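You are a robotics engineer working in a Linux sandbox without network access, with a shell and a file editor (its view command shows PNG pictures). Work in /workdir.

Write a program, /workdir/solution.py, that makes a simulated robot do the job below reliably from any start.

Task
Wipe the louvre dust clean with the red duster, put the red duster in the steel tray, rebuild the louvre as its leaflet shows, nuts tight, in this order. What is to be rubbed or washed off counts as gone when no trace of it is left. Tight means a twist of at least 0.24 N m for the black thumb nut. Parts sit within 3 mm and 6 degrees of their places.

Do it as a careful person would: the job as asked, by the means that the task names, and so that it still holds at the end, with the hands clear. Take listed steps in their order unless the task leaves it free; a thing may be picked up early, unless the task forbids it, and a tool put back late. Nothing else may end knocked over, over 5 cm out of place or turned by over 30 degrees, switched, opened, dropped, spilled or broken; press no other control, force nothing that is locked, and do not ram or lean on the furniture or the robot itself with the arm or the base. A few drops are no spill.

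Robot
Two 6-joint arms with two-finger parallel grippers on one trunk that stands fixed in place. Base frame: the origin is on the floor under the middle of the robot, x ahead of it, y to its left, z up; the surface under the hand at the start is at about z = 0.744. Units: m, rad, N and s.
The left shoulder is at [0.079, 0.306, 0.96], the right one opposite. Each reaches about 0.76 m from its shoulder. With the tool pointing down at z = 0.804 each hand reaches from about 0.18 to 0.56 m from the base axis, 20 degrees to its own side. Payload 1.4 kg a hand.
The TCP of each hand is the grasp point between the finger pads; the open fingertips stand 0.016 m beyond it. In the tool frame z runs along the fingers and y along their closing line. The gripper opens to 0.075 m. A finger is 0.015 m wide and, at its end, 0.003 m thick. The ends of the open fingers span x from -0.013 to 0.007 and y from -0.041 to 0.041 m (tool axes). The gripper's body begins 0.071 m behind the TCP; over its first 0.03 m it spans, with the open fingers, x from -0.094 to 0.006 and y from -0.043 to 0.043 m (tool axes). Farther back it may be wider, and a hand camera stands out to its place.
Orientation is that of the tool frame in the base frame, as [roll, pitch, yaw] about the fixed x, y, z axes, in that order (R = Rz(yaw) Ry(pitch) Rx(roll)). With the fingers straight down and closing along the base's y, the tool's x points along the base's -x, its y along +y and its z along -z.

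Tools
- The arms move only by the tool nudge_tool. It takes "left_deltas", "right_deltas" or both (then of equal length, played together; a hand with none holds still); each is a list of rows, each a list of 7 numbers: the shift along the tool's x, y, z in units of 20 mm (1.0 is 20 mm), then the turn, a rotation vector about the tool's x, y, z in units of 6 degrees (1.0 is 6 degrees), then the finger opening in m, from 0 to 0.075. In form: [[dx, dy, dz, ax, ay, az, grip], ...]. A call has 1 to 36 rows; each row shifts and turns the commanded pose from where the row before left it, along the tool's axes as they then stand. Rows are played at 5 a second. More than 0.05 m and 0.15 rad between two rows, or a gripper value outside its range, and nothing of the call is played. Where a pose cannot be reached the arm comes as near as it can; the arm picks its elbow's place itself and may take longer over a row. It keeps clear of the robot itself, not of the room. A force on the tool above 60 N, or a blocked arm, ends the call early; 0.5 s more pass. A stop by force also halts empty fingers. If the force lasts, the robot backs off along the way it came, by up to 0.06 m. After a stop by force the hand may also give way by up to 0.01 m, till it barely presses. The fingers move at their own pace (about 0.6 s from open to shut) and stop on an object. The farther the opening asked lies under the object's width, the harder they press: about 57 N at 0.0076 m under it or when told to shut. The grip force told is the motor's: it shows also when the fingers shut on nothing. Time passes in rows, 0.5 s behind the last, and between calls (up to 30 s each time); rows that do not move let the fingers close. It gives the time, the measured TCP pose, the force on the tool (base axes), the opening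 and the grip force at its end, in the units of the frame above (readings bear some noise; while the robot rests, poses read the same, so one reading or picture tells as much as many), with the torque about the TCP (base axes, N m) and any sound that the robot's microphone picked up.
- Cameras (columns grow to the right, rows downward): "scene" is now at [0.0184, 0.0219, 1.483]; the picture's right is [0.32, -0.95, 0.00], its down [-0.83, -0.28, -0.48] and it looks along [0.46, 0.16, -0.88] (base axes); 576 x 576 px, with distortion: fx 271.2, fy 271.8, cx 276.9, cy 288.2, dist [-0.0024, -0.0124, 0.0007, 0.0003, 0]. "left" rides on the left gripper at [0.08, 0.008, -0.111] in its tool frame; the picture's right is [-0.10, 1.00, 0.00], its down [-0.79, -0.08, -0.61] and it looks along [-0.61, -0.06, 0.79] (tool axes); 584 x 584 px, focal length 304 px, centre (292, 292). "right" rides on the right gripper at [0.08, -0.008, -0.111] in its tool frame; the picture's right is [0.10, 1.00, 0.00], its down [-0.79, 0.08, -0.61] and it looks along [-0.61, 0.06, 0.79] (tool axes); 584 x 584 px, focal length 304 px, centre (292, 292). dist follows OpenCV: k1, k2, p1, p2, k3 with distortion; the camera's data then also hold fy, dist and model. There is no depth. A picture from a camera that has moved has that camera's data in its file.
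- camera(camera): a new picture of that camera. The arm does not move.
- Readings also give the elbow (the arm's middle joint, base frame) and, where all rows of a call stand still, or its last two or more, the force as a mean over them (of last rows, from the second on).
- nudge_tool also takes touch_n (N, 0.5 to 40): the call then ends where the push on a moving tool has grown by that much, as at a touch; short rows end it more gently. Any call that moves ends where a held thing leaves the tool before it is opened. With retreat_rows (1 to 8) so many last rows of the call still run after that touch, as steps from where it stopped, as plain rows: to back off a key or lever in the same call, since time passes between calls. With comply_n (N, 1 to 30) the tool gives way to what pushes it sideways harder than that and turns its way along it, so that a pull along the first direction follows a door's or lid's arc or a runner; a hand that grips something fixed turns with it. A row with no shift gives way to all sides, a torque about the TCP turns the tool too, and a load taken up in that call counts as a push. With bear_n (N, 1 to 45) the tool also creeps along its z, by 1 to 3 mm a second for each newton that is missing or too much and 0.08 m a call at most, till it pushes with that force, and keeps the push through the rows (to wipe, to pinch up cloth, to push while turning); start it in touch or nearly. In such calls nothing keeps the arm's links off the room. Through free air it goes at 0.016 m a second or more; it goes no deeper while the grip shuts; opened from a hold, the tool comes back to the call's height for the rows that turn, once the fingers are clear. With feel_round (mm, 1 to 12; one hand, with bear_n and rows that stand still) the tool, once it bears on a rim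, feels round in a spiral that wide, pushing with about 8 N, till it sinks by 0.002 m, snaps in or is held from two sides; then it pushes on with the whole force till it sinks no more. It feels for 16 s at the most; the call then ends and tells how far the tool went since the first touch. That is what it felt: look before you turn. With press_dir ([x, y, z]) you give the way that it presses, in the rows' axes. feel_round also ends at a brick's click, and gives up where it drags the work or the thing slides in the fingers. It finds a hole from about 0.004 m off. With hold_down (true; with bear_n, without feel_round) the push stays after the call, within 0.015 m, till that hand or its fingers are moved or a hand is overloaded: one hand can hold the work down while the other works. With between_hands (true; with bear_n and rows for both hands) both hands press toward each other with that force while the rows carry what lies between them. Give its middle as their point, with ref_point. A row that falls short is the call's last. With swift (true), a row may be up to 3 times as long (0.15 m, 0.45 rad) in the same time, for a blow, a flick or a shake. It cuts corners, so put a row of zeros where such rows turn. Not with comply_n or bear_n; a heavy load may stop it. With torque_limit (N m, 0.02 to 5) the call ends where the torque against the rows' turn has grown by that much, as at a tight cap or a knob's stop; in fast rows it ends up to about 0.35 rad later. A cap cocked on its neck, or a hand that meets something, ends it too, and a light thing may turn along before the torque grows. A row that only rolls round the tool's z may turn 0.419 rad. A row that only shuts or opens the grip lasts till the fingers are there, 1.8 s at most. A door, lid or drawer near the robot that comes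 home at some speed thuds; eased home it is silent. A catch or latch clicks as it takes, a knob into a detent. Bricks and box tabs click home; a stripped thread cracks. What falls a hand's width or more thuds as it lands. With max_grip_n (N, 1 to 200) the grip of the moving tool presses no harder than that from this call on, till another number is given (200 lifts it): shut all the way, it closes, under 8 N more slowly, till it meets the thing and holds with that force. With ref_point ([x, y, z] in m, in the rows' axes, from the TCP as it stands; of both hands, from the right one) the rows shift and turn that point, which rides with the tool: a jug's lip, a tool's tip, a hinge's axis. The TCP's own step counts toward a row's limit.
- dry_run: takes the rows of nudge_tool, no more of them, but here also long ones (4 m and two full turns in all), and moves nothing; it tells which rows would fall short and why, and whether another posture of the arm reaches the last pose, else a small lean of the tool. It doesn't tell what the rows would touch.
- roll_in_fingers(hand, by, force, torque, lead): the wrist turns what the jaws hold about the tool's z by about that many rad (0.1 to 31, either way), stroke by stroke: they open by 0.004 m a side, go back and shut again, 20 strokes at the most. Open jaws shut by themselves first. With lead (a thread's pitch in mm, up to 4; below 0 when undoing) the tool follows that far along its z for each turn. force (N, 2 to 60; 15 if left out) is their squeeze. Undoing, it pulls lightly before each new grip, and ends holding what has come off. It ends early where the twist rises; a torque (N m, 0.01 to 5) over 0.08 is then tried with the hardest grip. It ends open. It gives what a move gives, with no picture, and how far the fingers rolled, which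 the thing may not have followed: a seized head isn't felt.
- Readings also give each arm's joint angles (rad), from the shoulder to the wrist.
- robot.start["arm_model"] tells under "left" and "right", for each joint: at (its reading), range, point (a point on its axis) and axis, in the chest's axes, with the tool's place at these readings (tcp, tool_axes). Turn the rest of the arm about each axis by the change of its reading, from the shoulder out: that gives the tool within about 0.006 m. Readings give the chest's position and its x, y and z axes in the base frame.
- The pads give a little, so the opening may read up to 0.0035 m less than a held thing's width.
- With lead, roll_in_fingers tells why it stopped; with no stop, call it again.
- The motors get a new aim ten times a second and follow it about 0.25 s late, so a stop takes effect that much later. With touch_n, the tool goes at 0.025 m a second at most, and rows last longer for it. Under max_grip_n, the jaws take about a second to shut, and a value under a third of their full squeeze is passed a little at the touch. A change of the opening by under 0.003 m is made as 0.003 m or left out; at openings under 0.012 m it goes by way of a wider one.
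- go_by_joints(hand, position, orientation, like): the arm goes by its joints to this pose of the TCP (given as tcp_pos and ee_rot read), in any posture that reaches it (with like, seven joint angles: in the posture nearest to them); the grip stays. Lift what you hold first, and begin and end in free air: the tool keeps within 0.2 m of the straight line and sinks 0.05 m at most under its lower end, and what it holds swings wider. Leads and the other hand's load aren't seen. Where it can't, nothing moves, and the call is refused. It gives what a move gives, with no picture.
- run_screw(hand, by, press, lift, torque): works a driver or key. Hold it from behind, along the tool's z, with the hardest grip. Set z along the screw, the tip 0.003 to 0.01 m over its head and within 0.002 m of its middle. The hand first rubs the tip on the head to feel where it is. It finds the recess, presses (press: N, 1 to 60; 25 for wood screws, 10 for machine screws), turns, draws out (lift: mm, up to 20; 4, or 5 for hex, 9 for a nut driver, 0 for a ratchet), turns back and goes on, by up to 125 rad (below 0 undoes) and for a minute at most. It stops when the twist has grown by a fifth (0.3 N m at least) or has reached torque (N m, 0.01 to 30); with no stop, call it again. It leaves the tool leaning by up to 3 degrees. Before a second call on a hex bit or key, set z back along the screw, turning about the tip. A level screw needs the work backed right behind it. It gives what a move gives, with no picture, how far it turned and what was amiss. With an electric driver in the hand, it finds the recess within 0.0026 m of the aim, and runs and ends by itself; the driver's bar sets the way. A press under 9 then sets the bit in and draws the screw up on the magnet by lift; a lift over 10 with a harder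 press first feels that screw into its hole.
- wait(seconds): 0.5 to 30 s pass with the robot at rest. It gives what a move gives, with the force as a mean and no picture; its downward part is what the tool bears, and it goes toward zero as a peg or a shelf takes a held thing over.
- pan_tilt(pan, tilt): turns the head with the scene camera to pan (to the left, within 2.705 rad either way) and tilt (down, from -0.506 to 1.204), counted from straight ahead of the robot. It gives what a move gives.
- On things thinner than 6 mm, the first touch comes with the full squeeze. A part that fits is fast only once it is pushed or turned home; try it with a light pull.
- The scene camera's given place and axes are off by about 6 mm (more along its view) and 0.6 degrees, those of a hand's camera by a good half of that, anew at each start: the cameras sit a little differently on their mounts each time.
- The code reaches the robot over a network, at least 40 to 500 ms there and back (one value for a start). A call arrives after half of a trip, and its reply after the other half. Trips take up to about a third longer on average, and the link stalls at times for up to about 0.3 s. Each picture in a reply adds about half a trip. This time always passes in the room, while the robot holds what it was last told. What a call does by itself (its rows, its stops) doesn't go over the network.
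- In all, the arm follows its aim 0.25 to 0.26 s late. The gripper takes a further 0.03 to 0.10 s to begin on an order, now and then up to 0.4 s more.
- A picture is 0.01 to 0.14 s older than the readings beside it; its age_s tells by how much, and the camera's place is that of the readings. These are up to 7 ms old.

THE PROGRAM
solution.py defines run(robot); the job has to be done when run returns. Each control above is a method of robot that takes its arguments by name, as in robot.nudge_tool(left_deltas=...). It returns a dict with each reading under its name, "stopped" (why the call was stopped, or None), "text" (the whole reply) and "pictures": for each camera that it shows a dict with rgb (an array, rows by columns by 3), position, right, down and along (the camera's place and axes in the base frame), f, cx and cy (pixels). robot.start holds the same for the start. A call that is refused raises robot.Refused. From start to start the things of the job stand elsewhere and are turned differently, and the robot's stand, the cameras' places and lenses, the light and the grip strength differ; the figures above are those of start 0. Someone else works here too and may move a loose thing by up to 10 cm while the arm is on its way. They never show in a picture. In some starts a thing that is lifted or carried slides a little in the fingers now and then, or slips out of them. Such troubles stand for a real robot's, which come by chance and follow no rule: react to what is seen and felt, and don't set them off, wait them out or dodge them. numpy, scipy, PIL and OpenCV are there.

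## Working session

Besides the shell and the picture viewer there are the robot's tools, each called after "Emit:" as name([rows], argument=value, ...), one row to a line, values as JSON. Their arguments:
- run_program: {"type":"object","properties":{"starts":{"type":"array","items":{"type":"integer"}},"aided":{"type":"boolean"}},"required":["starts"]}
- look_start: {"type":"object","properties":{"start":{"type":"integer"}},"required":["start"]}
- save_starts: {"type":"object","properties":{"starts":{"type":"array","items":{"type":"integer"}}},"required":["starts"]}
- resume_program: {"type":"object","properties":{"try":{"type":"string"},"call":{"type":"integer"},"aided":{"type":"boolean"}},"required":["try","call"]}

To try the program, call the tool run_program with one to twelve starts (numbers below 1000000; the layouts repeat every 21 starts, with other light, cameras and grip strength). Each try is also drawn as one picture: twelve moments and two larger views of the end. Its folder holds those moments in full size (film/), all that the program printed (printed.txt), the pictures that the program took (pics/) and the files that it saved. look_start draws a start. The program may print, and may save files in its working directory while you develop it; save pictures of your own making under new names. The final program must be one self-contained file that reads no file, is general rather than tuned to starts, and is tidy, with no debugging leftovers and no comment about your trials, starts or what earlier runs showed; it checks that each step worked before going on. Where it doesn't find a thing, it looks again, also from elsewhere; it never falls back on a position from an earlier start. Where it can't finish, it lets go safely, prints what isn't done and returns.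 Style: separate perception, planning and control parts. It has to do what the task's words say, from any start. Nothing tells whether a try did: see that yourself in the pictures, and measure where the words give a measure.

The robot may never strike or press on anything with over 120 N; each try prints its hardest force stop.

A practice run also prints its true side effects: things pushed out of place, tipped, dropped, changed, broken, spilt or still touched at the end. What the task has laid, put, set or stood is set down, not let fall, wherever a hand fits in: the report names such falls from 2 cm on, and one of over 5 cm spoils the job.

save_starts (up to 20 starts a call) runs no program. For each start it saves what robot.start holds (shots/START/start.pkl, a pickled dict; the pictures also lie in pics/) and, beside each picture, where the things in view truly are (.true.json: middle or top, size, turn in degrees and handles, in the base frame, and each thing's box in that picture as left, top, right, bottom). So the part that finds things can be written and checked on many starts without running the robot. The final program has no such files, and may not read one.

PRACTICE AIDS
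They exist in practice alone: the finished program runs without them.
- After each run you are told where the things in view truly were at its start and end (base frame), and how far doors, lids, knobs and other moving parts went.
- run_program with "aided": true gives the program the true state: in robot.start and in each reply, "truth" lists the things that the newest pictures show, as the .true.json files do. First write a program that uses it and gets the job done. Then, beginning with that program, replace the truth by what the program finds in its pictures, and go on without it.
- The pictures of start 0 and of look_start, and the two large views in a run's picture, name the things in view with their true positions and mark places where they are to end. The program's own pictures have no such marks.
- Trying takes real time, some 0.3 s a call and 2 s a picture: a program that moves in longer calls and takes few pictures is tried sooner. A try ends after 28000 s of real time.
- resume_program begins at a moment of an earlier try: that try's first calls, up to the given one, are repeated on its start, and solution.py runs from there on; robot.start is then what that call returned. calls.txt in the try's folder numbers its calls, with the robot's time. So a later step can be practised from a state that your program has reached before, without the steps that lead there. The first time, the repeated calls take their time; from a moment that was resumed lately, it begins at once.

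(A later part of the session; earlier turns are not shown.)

```bash
cd /workdir/dev && python - <<'E'
from ed import *
sub('50',('''    DBG.append(np.round([results[0][0], share], 2))
    return place if share > 0.3 else None
''','''    coloured = part is not STRIP or any((picture.share_of("blue", apply(place, part.top())) or 0) > 0.2 for picture in pictures)
    return place if share > 0.3 and coloured else None
'''),
('''        points = apply(fit.place, np.stack(grid(np.linspace(-0.4, 0.4, 24), (-0.2, 0.2), [0]), -1) * self.part.size)
''','''        points = apply(fit.place, self.part.top())
'''))
sub('20',('''    def skin(self):
        shares''','''    def top(self):
        return np.stack(grid(np.linspace(-0.4, 0.4, 24), (-0.2, 0.2), [0]), -1) * self.size

    def skin(self):
        shares'''))
sub('60',('self.leaflet, self.idle_arm, self.things, self.held = [], [], [], None','self.leaflet, self.idle_arm, self.things, self.bare_stands, self.held = [], [], [], [], None'),
('FRAME_FEET + loose + [box','FRAME_FEET + loose + [box for _, box in self.bare_stands] + [box'),
('''if thing.part is not part for box in thing.stand]
''','''if thing.part is not part for box in thing.stand]
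        stands += [box for owner, box in self.bare_stands if owner is not part]
'''))
sub('65',('ways=[(0, 8), (5, 8)], rough_ways=[(0, 5), (11, 12), (17, 15)]','ways=[(0, 9), (5, 11)], rough_ways=[(0, 6), (11, 13), (17, 16)]'))
cut('65','def lookout','class Turning','''def lookout(room, calibration, tool, shifts, steeply=False):
    """The first pose, of those shifted (ahead, aside, up) from a tool pose, that the open hand can take."""
    aside = np.cross(UP, np.cross(tool[:3, 1], UP))
    rights = (np.arcsin(-tool[2, 0]) - 8 * DEG) * np.array([1, 0.5, 0] if steeply else [0])
    tools = np.vstack([shifted(tool @ pose(rotation=rot_about(1, right)), np.array(shifts) * MM @ [np.cross(aside, UP), aside, UP])
                       for right in rights])
    fine = calibration.kinematics.slack(calibration.rough_joints(tools)) > 0.03
    fine &= room.clearance(tools, Hand.OPEN) > 0.012
    return tools[fine.argmax()] if fine.any() else within_reach(calibration, raised(tool, HOVER))


''')
sub('50',('def held_place(picture, part, place, pads, tones):','def held_place(picture, part, place, pads, tones, reach):'),('tones, 0.022)','tones, reach)'))
sub('85',('''        self.grasp = self.in_hand = None

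    @property''','''        self.grasp = self.in_hand = None
        self.misgrasps = self.misfits = 0

    @property'''),
('''        arm, thing, tool = grasp.arm, grasp.thing, grasp.tool
''','''        arm, thing, tool = grasp.arm, grasp.thing, raised(grasp.tool, -0.002 * min(self.misgrasps, 2))
'''),
('''        self.grasp, self.room.held = grasp, thing
''','''        self.grasp, self.room.held, self.misfits = grasp, thing, 0
        self.misgrasps = 0 if self.holding else self.misgrasps + 1
'''),
('''        if self.holding:
            arm.glide(raised(tool, HOVER), step=0.008)
''','''        if self.holding:
            self.room.bare_stands += [(thing.part, box) for box in thing.stand]
            thing.stand = []
            arm.glide(raised(tool, HOVER), step=0.008)
'''))
cut('85','''        arm.glide(raised(tool, height), step=0.008)
        picture''','    def set_down','''        for lift in (0, 0.008):
            arm.glide(raised(tool, height + lift), step=0.008)
            picture = self.workplace.picture(arm)
            if not self.holding:
                raise Trouble(f"the {part.name} has slipped out of the fingers")
            place = held_place(picture, part, arm.tool @ self.in_hand, arm.tool @ pose(Grip.PAD), seat.tones, 0.04 if lift or self.misfits else 0.022)
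            if place is not None:
                self.in_hand = inv(arm.tool) @ place
                break

''')
cut('85','    def put_back','    def is_caught','''    def put_aside(self):
        """Sets the part down at a stopover that this grasp reaches, or else where it was taken from."""
        arm, thing = self.grasp.arm, self.grasp.thing
        places = [place @ turn for place in stopovers(self.room, self.workplace.arms, thing.part, [self.grasp.goal]) for turn in self.grasp.grip.turns]
        places = np.array([thing.place @ self.grasp.turn] + places)
        costs = hand_costs(self.room, arm.calibration, raised(places @ inv(self.in_hand), 0.006), arm.opening + 0.008, [thing])
        self.grasp.goal = places[np.argmin(np.r_[10, costs[1:]])]
        self.set_down()

    def insert(self):
        """Works the part into its seat. Tells whether it has gone in far enough to be let go."""
        arm, seat = self.grasp.arm, SEATS[self.grasp.thing.part]
        key, hold = self.grasp.goal @ seat.key, inv(self.in_hand @ seat.key)
        entering, point = key @ pose([seat.bias, 0, 0], rot_about(1, seat.pitch)) @ hold, place_of(inv(hold))
        self.misfits += 1
        arm.poise(raised(entering, seat.clear + 0.004), point, seat.play)
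        if not self.work_in(entering, point, seat):
            return False
        if seat.part is STRIP:
            return self.swing_onto_far_stud(key, hold)
        arm.press(raised(entering, seat.rest - 0.003))
        if arm.miss(entering)[5] > seat.rest + 0.003:
            arm.play(arm.led(shifted(entering, np.c_[np.tile(circle(0.003, count=6), (2, 1)), np.full(12, seat.rest - 0.003)])))
            arm.press(raised(entering, seat.rest - 0.003))
        return self.holding and arm.miss(entering)[5] < seat.clear - 0.001

    def work_in(self, tool, point, seat):
        """Presses the part past the height at which it enters its seat; where it stays on top, it feels round ever wider."""
        arm = self.grasp.arm
        for reach in (0, 0.004) if seat.part is NUT else (0, 0.004, 0.007):
            if reach:
                arm.comb(raised(tool, arm.miss(tool)[5] + 0.001), point, reach)
            arm.press(shifted(tool, np.r_[bool(reach) * arm.miss(tool)[3:5], seat.entry - 0.01]))
            miss = (apply(arm.tool, [point]) - apply(tool, [point]))[0]
            if miss[2] < seat.entry - 0.0048:
                return norm(miss[:2]) < 0.009
        return miss[2] < seat.entry - 0.0015 if seat.part is BAR else self.is_caught(tool, point)

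''')
cut('85','    def swing_onto_far_stud','class NutDriver','''    def swing_onto_far_stud(self, key, hold):
        """With the strip on its near stud, swings it about that stud until it is seen to lie flat and straight."""
        arm, low = self.grasp.arm, raised(key, 0.001)
        arm.press(low @ hold)
        for swing in (1.0, 1.7, 2.5, 3.2):
            yaws = swing * DEG * np.sin(np.arange(1, 17) * np.pi / 8)
            arm.play(arm.led(low @ flat_pose(0, 0, 0, yaws) @ hold))
            fit = Fit(self.workplace.picture(arm), STRIP, self.grasp.goal, spread((0.5, 2.5, 1.2), 0.7), key, tones=SEATS[STRIP].tones)
            if fit.share > 0.45 and fit.place[2, 3] - self.grasp.goal[2, 3] < 0.0075:
                return abs(fit.motion[2]) < 1.8 * DEG
        return False

    def release(self):
        arm, thing = self.grasp.arm, self.grasp.thing
        arm.play([arm.q, arm.q], [arm.grip, thing.part.size[1] + 0.009])
        thing.place, self.grasp, self.room.held = self.grasp.goal, None, None
        arm.glide(raised(arm.tool, 0.04), step=0.008)

    def sits_right(self, arm, tool, part, goal, rest=0.0):
        """Looks at a seat from both sides of the tool pose that served it. Tells whether the part is down in it."""
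        seat, pictures = SEATS[part], []
        self.workplace.use(arm)
        for side in (1, -1):
            view = lookout(self.room, arm.calibration, tool, self.AFTER_RELEASE * [1, side, 1], steeply=True)
            self.workplace.travel(arm, view, grip=Hand.OPEN)
            pictures.append(self.workplace.picture(arm))
        self.room.things = [thing for thing in self.room.things if not (thing.part is part and SEARCHES[part].overlap(goal, thing.place))]
        screens = [thing.box() for thing in self.room.things if thing.fitted]
        seen = seated_place(pictures, part, raised(goal, rest), seat.misfits, seat.tones, screens)
        if seen is None:
            return False
        fitted = seat.holds(raised(goal, rest), seen)
        self.room.things.append(Thing(part, goal if fitted else seen, fitted))
        return fitted


''')
sub('50',('''    def __init__(self, part, place):
        self.part, self.place, self.fitted = part, place, False''','''    def __init__(self, part, place, fitted=False):
        self.part, self.place, self.fitted = part, place, fitted'''))
cut('90','    def fetch(','    def recover','''    def fetch(self, part, goal):
        self.workplace.find({part: 1})
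        things = self.room.all_of(part)
        if not things:
            raise Trouble(f"no {part.name} is to be found")
        things = [thing for thing in things if thing.on_frame] or things
        if part is VANE:
            things = sorted(things, key=lambda thing: -thing.place[1, 3])[:1]
        self.fitter.take(things, [goal])

    def fit(self, part, goal):
        """After a try that got as far as the seat, looks there first, so that no seat gets a second part."""
        fitter, seat = self.fitter, SEATS[part]
        if fitter.holding and fitter.misfits > 1 and part is not VANE:
            fitter.put_aside()
        elif not fitter.holding and self.at_seat and fitter.sits_right(*self.at_seat, part, goal, seat.rest):
            return
        self.at_seat = None
        if not fitter.holding:
            self.fetch(part, goal)
        fitter.carry(seat.clear + 0.012)
        self.at_seat = fitter.grasp.arm, fitter.grasp.goal @ fitter.grasp.hold
        if not fitter.insert():
            raise Trouble(f"the {part.name} does not go into its seat")
        fitter.release()
        if not fitter.sits_right(*self.at_seat, part, goal, seat.rest):
            raise Trouble(f"the {part.name} is not seen down in its seat")

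    def screw_on(self, goal):
        self.fit(NUT, goal)
        nut = min(self.room.all_of(NUT, fitted=True), key=lambda nut: norm(place_of(nut.place) - place_of(goal)))
        tight = NutDriver(self.workplace, nut).run_down()
        if not (self.fitter.sits_right(*self.at_seat, NUT, goal) and tight):
            raise Trouble("the nut has not come down tight")

''')
sub('90',('self.robot, self.workplace = robot, None','self.robot, self.workplace, self.at_seat = robot, None, None'),
('''        problem = None
        for attempt''','''        problem = self.at_seat = None
        for attempt'''),('self.fitter.put_back()','self.fitter.put_aside()'),
('''        self.at_seat = None
        if not fitter.holding:''','''        if not fitter.holding:'''),
('''        tight = NutDriver(self.workplace, nut).run_down()
''','''        driver = NutDriver(self.workplace, nut)
        self.at_seat = driver.arm, driver.arm.tool
        tight = driver.run_down()
'''),('TRIES = 6','TRIES = 7'))
sub('dev/job.py',("lambda s,r,a,t,*x:LOG('sits',r,TRUE(s.workplace,t.part.name,place_of(t.place)))","lambda s,r,a,T,P,g,*x:LOG('sits',r,TRUE(s.workplace,P.name,place_of(g)))"))
E
grep -n "0.003)" ../src/65_grasps.py; python - <<'E'
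import sys;sys.path.insert(0,'/workdir/dev')
from t22 import *
print([round(max((getpic(run,r).share_of('blue',apply(t.place,STRIP.top())) or 0) for r in rs)*10) for run,n,rs,room,t,*_ in cases('02[02]*') if t.part.name=='trim strip'])
E
grep -h -A4 "nohand\|no hand can get at the vane" /workdir/runs/022_start14/log.txt | cut -c1-200 | head -5;  grep -h stock /workdir/runs/022_start14/log.txt | grep vane | head -8| cut -c1-150
```

```text
76:            ends = raised(goals[:, None] @ (grip.holds() if grip.squares_up else holds), 0.003)
[10, 9, 10, 10, 10, 10, 10, 10, 10, 10, 9, 10, 10, 10, 10, 10, 10, 10, 10, 10, 10, 10, 10, 10, 10, 10, 10, 10, 10, 6, 10, 10, 10, 10, 10, 10, 10, 10, 10, 10, 10, 10, 7]
[82] TROUBLE no hand can get at the vane
[85] pic left [-101.9  296.    57.6] yaw 2.8 tilt 4.4 roll 0.5 frame (154, 156) rest [ 0.2  -0.02  0.1   0.01  0.38 -0.01]
[85] stock vane(-47,274) vane(-48,327) vane(-48,301) vane(-45,248) vane(-44,222) [1, 1, 2, 9, 1, 4]
[85] grasp left 0.25 [-77.6 299.3  -6.1] yaw 2.6 tilt 5.0 roll 0.0 -> [-29.5 112.   -3.2] yaw -0.0 tilt 5.0 roll 0.0
[88]  press [ 1.3 -0.5  0.5] 1.9
[5] stock duster(203,-254) tray(-12,-452) strip(49,379) strip(49,439) vane(-41,-239) vane(-42,-265) vane(-41,-291) vane(-43,-317) vane(-44,222) vane(-
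[17] stock vane(-46,318) vane(-45,300) [1, 1, 2, 9, 1, 4]
[85] stock vane(-47,274) vane(-48,327) vane(-48,301) vane(-45,248) vane(-44,222) [1, 1, 2, 9, 1, 4]
[111] stock vane(-49,326) vane(-47,273) vane(-44,221) vane(-45,247) [1, 1, 2, 8, 1, 4]
[141] stock vane(-48,274) vane(-46,248) vane(-46,222) [1, 1, 2, 7, 1, 4]
[167] stock vane(-47,248) vane(-44,222) [1, 1, 2, 6, 1, 4]
[191] stock vane(-45,222) [1, 1, 2, 5, 1, 4]
[215] stock vane(-40,-268) vane(-40,-241) vane(-41,-294) vane(-43,-322) [1, 1, 2, 4, 1, 4]
```

```bash
cd /workdir && ls && wc src/*
```

```text
dev
keep
lg
log.txt
pics
runs
shots
sm
solution.py
sp
src
st
start0
stp
tl.py
v
   174    873   6744 src/10_geometry.py
   216   1394  10463 src/20_shapes.py
   316   1926  16744 src/30_pictures.py
    92    517   4727 src/40_calibration.py
   269   1770  14430 src/50_finding.py
   125    863   7075 src/60_room.py
   221   1604  12827 src/65_grasps.py
   171    943   9071 src/70_arm.py
   168    806   8365 src/80_cell.py
   418   2293  22370 src/85_handling.py
   148    677   6939 src/90_job.py
  2318  13666 119755 total
```

```bash
cd /workdir && cat src/65_grasps.py
```

```text
# ======================================================================================================
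# Planning: how to hold a part
# ======================================================================================================


class Grip:
    """How one kind of part may be held: how far from its middle, with how much room, how hard, at what roll and depth.

    The hand may roll aside to reach farther: a little for a part that goes straight to its seat, more for one that
    is only put down elsewhere. A tall part then squares up between the pads, a wide one stays as it lies.
    """

    PAD = np.array([-0.5, 0, 11]) * MM
    TILTS = np.arange(-10, 41, 5) * DEG

    def __init__(self, part, offsets, room, force, ways, rough_ways=(), turns=2):
        self.part, self.force, self.depth = part, force, ways[0][1] * MM
        self.ways, self.rough_ways = (sorted({(side * roll * DEG, depth * MM) for roll, depth in pairs for side in (-1, 1)})
                                      for pairs in (ways, [*ways, *rough_ways]))
        self.opening, self.squares_up = part.size[1] + room * MM, part.size[2] > part.size[1]
        self.turns = pose(rotation=rot_about(2, np.arange(turns) * 2 * np.pi / turns))
        self.offsets, self.tilts = grid(np.array(offsets) * MM, self.TILTS)
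        self.costs = 2 * (self.tilts - 8 * DEG) ** 2 + 4 * np.maximum(-self.tilts, 0) + np.abs(self.offsets - self.offsets[0]) / 0.04

    def between_pads(self, place, opening):
        """The part's pose in tool axes once the pads have shut on it. The opening tells how far it has squared up."""
        width, height = self.part.size[1:]
        along, roll = place[:3, 0] * [1, 0, 1] / np.hypot(place[0, 0], place[2, 0]), place[1, 2]
        if self.squares_up:
            roll = np.sign(roll) * np.clip((opening - width) / (0.8 * height), 0, abs(roll))
        up = np.sign(place[1, 1]) * np.cross(along, (0, 1, 0)) * np.sqrt(1 - roll ** 2) + (0, roll, 0)
        return pose([place[0, 3], roll * height / 2, place[2, 3]], np.c_[along, np.cross(up, along), up])

    def holds(self, roll=0.0, depth=None):
        """The tool's poses in the part's axes."""
        axes = tool_axes(0.0, self.tilts, roll)
        tips = np.vstack(Hand.fingers(Hand.FINGER_BLOCKS[0], self.part.size[1]))
        position = np.outer(self.offsets, [-1, 0, 0]) - axes @ self.PAD
        position[:, 2] = -(depth or self.depth) - (axes @ tips.T)[:, 2].min(1)
        return pose(position, axes)


GRIPS = {grip.part: grip for grip in (
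    Grip(VANE, offsets=(28, 15, 0, -15), room=18, force=200, ways=[(0, 21)]),
    Grip(BAR, offsets=(70, 98, 42, 122), room=15, force=200, ways=[(0, 13), (9, 13), (18, 14)], rough_ways=[(27, 14), (36, 14)]),
    Grip(STRIP, offsets=(72, 44, 14, 126, 140), room=14, force=200, ways=[(0, 9), (5, 11)], rough_ways=[(0, 6), (11, 13), (17, 16)]),
    Grip(NUT, offsets=(0,), room=12, force=35, ways=[(0, 11)], turns=24))}
HOVER = 0.06


def hand_costs(room, calibration, tools, opening, without, hover=HOVER):
    """How awkward it is to come down to each tool pose; infinite where it cannot be done."""
    flat, without = tools.reshape(-1, 4, 4), [*without, *room.idle_arm]
    joints = calibration.rough_joints(np.stack([flat, raised(flat, hover)]))
    slack = calibration.kinematics.slack(joints).min(0)
    reached = (slack > 0.03) & (norm(place_of(flat)[:, :2] - place_of(calibration.root)[:2]) > 0.16)
    costs = np.where(reached, 1.5 * soft(-slack, -0.25, 0) ** 2 + 0.2 * joints[0, :, 5] ** 2, np.inf)
    if reached.any():
        gaps = np.min([room.clearance(raised(flat[reached], height), opening, without, table=False)
                       for height in (0, 0.015, hover)], 0)
        costs[reached] += np.where(gaps > 0.0005, 3 * soft(-gaps, -0.007, 0) ** 2, np.inf)
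    return costs.reshape(tools.shape[:-2])


class Grasp:
    """The best way for one arm to take a thing so that it can be set down at one of the goals."""

    def __init__(self, room, arm, thing, goals, rough=False):
        self.arm, self.thing, self.grip, self.cost = arm, thing, GRIPS[thing.part], np.inf
        grip = self.grip
        goals = (np.array(goals)[:, None] @ grip.turns).reshape(-1, 4, 4)
        for roll, depth in grip.rough_ways if rough else grip.ways:
            holds = grip.holds(roll, depth)
            ends = raised(goals[:, None] @ (grip.holds() if grip.squares_up else holds), 0.003)
            here = hand_costs(room, arm.calibration, (thing.place @ grip.turns)[:, None] @ holds, grip.opening, [thing])
            there = hand_costs(room, arm.calibration, ends, thing.part.size[1] + 0.008, [thing])
            costs = here.min(0) + there.min(0) + grip.costs + 8 * abs(roll) + 3 * (depth < grip.depth)
            best = costs.argmin()
            if costs[best] < self.cost:
                self.cost, self.hold = costs[best], holds[best]
                self.turn, self.goal = grip.turns[here[:, best].argmin()], goals[there[:, best].argmin()]

    @property
    def tool(self):
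        return self.thing.place @ self.turn @ self.hold


def best_grasp(room, arms, things, goals, rough=False):
    """The cheapest grasp of any of the things, with a preference for the arm that is at work."""
    return min((Grasp(room, arm, thing, goals, rough) for arm in arms for thing in things),
               key=lambda grasp: grasp.cost + 0.8 * grasp.arm.parked)


def free_spots(room, calibrations, room_needed, without=(), most=4):
    """A few bare places on the table, well apart from each other and as handy as can be for all these arms."""
    points = np.stack(grid(np.arange(-0.08, 0.31, 0.02), span(0.54, 0.02), [TABLE]), -1)
    blocks = room.leaflet + room.low_blocks(without) + [Box.between(-0.1, 0.1, -0.15, 0.15, TABLE, 0)]
    points = points[room.distance(points[:, None], blocks, 1.0) > room_needed]
    costs = np.max([np.abs(norm((points - place_of(calibration.root))[:, :2]) - 0.38) for calibration in calibrations], 0)
    spots = []
    for point in points[np.argsort(costs + 0.3 * norm(points))]:
        if len(spots) < most and all(norm(point - spot) > 0.06 for spot in spots):
            spots.append(point)
    return spots


def stopovers(room, arms, part, goals):
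    """Places where a part can be put down on its way, and from which a hand gets it to one of the goals."""
    if part is NUT:
        places = [pose(spot + NUT.size[2] * UP) for spot in free_spots(room, [arm.calibration for arm in arms], 0.035, most=6)]
    else:
        shifts = {STRIP: (0, -0.042, 0.042), BAR: (0,)}.get(part, ())
        places = [flat_pose(u, v, part.size[2], np.pi / 2) for u in (-0.04, 0.04) for v in shifts]
    return [place for place in places if np.isfinite(best_grasp(room, arms, [Thing(part, place)], goals).cost)]


def heading_to(calibration, point):
    outward = point - place_of(calibration.root)
    return np.arctan2(outward[1], outward[0])


def within_reach(calibration, tool):
    """The pose, drawn toward the shoulder as far as it takes to reach it."""
    inward = -rot_about(2, heading_to(calibration, place_of(tool)))[:, 0]
    tools = shifted(tool, np.outer(np.arange(0, 0.2, 0.005), inward))
    return tools[np.argmax(calibration.kinematics.slack(calibration.rough_joints(tools)) > 0.03)]


def lookout(room, calibration, tool, shifts, steeply=False):
    """The first pose, of those shifted (ahead, aside, up) from a tool pose, that the open hand can take."""
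    aside = np.cross(UP, np.cross(tool[:3, 1], UP))
    rights = (np.arcsin(-tool[2, 0]) - 8 * DEG) * np.array([1, 0.5, 0] if steeply else [0])
    tools = np.vstack([shifted(tool @ pose(rotation=rot_about(1, right)), np.array(shifts) * MM @ [np.cross(aside, UP), aside, UP])
                       for right in rights])
    fine = calibration.kinematics.slack(calibration.rough_joints(tools)) > 0.03
    fine &= room.clearance(tools, Hand.OPEN) > 0.012
    return tools[fine.argmax()] if fine.any() else within_reach(calibration, raised(tool, HOVER))


class Turning:
    """The longest stroke in which an arm can turn a nut that sits on its stud."""

    OPENING = 0.04

    def __init__(self, room, arm, nut):
        self.arm, self.place, self.cost = arm, pose(place_of(nut.place)), np.inf
        yaws = heading_to(arm.calibration, place_of(nut.place)) + span(110, 5) * DEG
        holds = raised(GRIPS[NUT].holds(), 0.0015)
        tools = (self.place @ flat_pose(0, 0, 0, yaws))[:, None] @ holds
        free = hand_costs(room, arm.calibration, tools, self.OPENING, [nut] + room.all_of(STRIP, fitted=True)) < 3
        for hold, tilt, column in zip(holds, Grip.TILTS, free.T):
            stroke = yaws[largest_patch(column)]
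            stroke = stroke[np.abs(stroke - np.median(stroke)) < 85 * DEG] if len(stroke) else stroke
            cost = 3 / np.ptp(stroke) + 3 * tilt ** 2 + (tilt < 0) if len(stroke) > 6 else np.inf
            if cost < self.cost:
                self.cost, self.hold, self.first, self.last = cost, hold, stroke[-1], stroke[0]

    def tools(self, yaws):
        return self.place @ flat_pose(0, 0, 0, yaws) @ self.hold


def on_fingertips(points, axes):
    return pose(points - axes @ [0, 0, Hand.TIP], axes)


class Pinch:
    """The best way for an arm to pinch up the duster, as near its middle as it can."""

    OPENING = 0.05

    def __init__(self, room, arm, cloth):
        middle, heading = place_of(cloth.place), heading_to(arm.calibration, place_of(cloth.place))
        inner = cloth.points[cloth.hem_distances >= min(0.018, 0.7 * cloth.hem_distances.max())]
        aims = middle - np.outer(np.arange(0, 0.061, 0.015), rot_about(2, heading)[:, 0])
        spots = inner[norm(inner[:, None, :2] - aims[:, :2]).argmin(0)] * [1, 1, 0] + (TABLE + 0.002) * UP
        index, yaws, tilts = grid(range(len(spots)), heading + span(45, 15) * DEG, np.arange(0, 45, 4) * DEG)
        tools = on_fingertips(spots[index], tool_axes(yaws, tilts))
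        under = [tray for tray in room.all_of(TRAY) if norm(place_of(tray.place) - middle) < 0.08]
        costs = hand_costs(room, arm.calibration, tools, self.OPENING, [cloth] + under)
        costs += 2 * tilts ** 2 + (norm((spots[index] - middle)[:, :2]) / 0.03) ** 2
        self.arm, self.cloth, self.tool, self.cost = arm, cloth, tools[costs.argmin()], costs.min()


def leaning(room, arm, points, without=()):
    """The tool axes with which the shut fingertips get best to all these points, and their cost."""
    points = np.array(points)
    farthest = points[norm(points - place_of(arm.calibration.root)).argmax()]
    yaws, tilts, spins = grid(heading_to(arm.calibration, farthest) + span(20, 20) * DEG, np.arange(0, 66, 5) * DEG, span(90, 45) * DEG)
    axes = tool_axes(yaws, tilts) @ rot_about(2, spins)
    without = [*without, *room.all_of(DUSTER), *room.all_of(TRAY)]
    costs = hand_costs(room, arm.calibration, on_fingertips(points[:, None], axes), 0.01, without)
    costs = costs.max(0) + 2 * tilts ** 2 + 0.3 * spins ** 2
    return axes[costs.argmin()], costs.min()


class Drag:
    """How an arm can hook its shut fingers behind a nut and draw it to where it can be grasped for one of the goals."""

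    def __init__(self, room, arm, nut, goals):
        self.arm, self.thing, self.cost = arm, nut, np.inf
        middle = place_of(nut.place) - 0.007 * UP
        turns, leans, spins, beyonds = grid(span(90, 15) * DEG, np.arange(0, 66, 4) * DEG, span(90, 45) * DEG, (0.026, 0.02, 0.015))
        yaws = heading_to(arm.calibration, middle) + turns
        inward, axes = -rot_about(2, yaws)[:, :, 0], tool_axes(yaws, leans) @ rot_about(2, spins)
        tools = on_fingertips(middle - inward * beyonds[:, None], axes) @ pose([0.003, 0, 0])
        costs = hand_costs(room, arm.calibration, tools, 0, [nut], hover=0.02)
        costs += leans ** 2 + 0.5 * turns ** 2 + 2 * np.cos(spins) ** 2 - 200 * beyonds
        options = []
        for turn, length in itertools.product(np.unique(turns), (0.035, 0.06, 0.09, 0.13, 0.17)):
            way = length * inward[turns == turn][0]
            best = np.flatnonzero((turns == turn) & np.isfinite(costs))
            gaps = room.distance((middle + np.outer(np.linspace(0, 1, 12), way))[:, None], room.blocks([nut]))
            if len(best) and gaps.min() >= min(gaps[0] - 0.001, 0.015) and gaps[-1] > 0.018:
                ends = costs[best] + hand_costs(room, arm.calibration, shifted(tools[best], way), 0, [nut], hover=0.02)
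                options.append((ends.min() + 10 * length, tools[best[ends.argmin()]], way))
        for cost, tool, way in sorted(options, key=lambda option: option[0]):
            if np.isfinite(cost) and Grasp(room, arm, Thing(NUT, shifted(nut.place, 0.8 * way)), goals).cost < 4:
                self.cost, self.tool, self.way = cost, tool, way * min(1, 0.07 / norm(way))
                break
```

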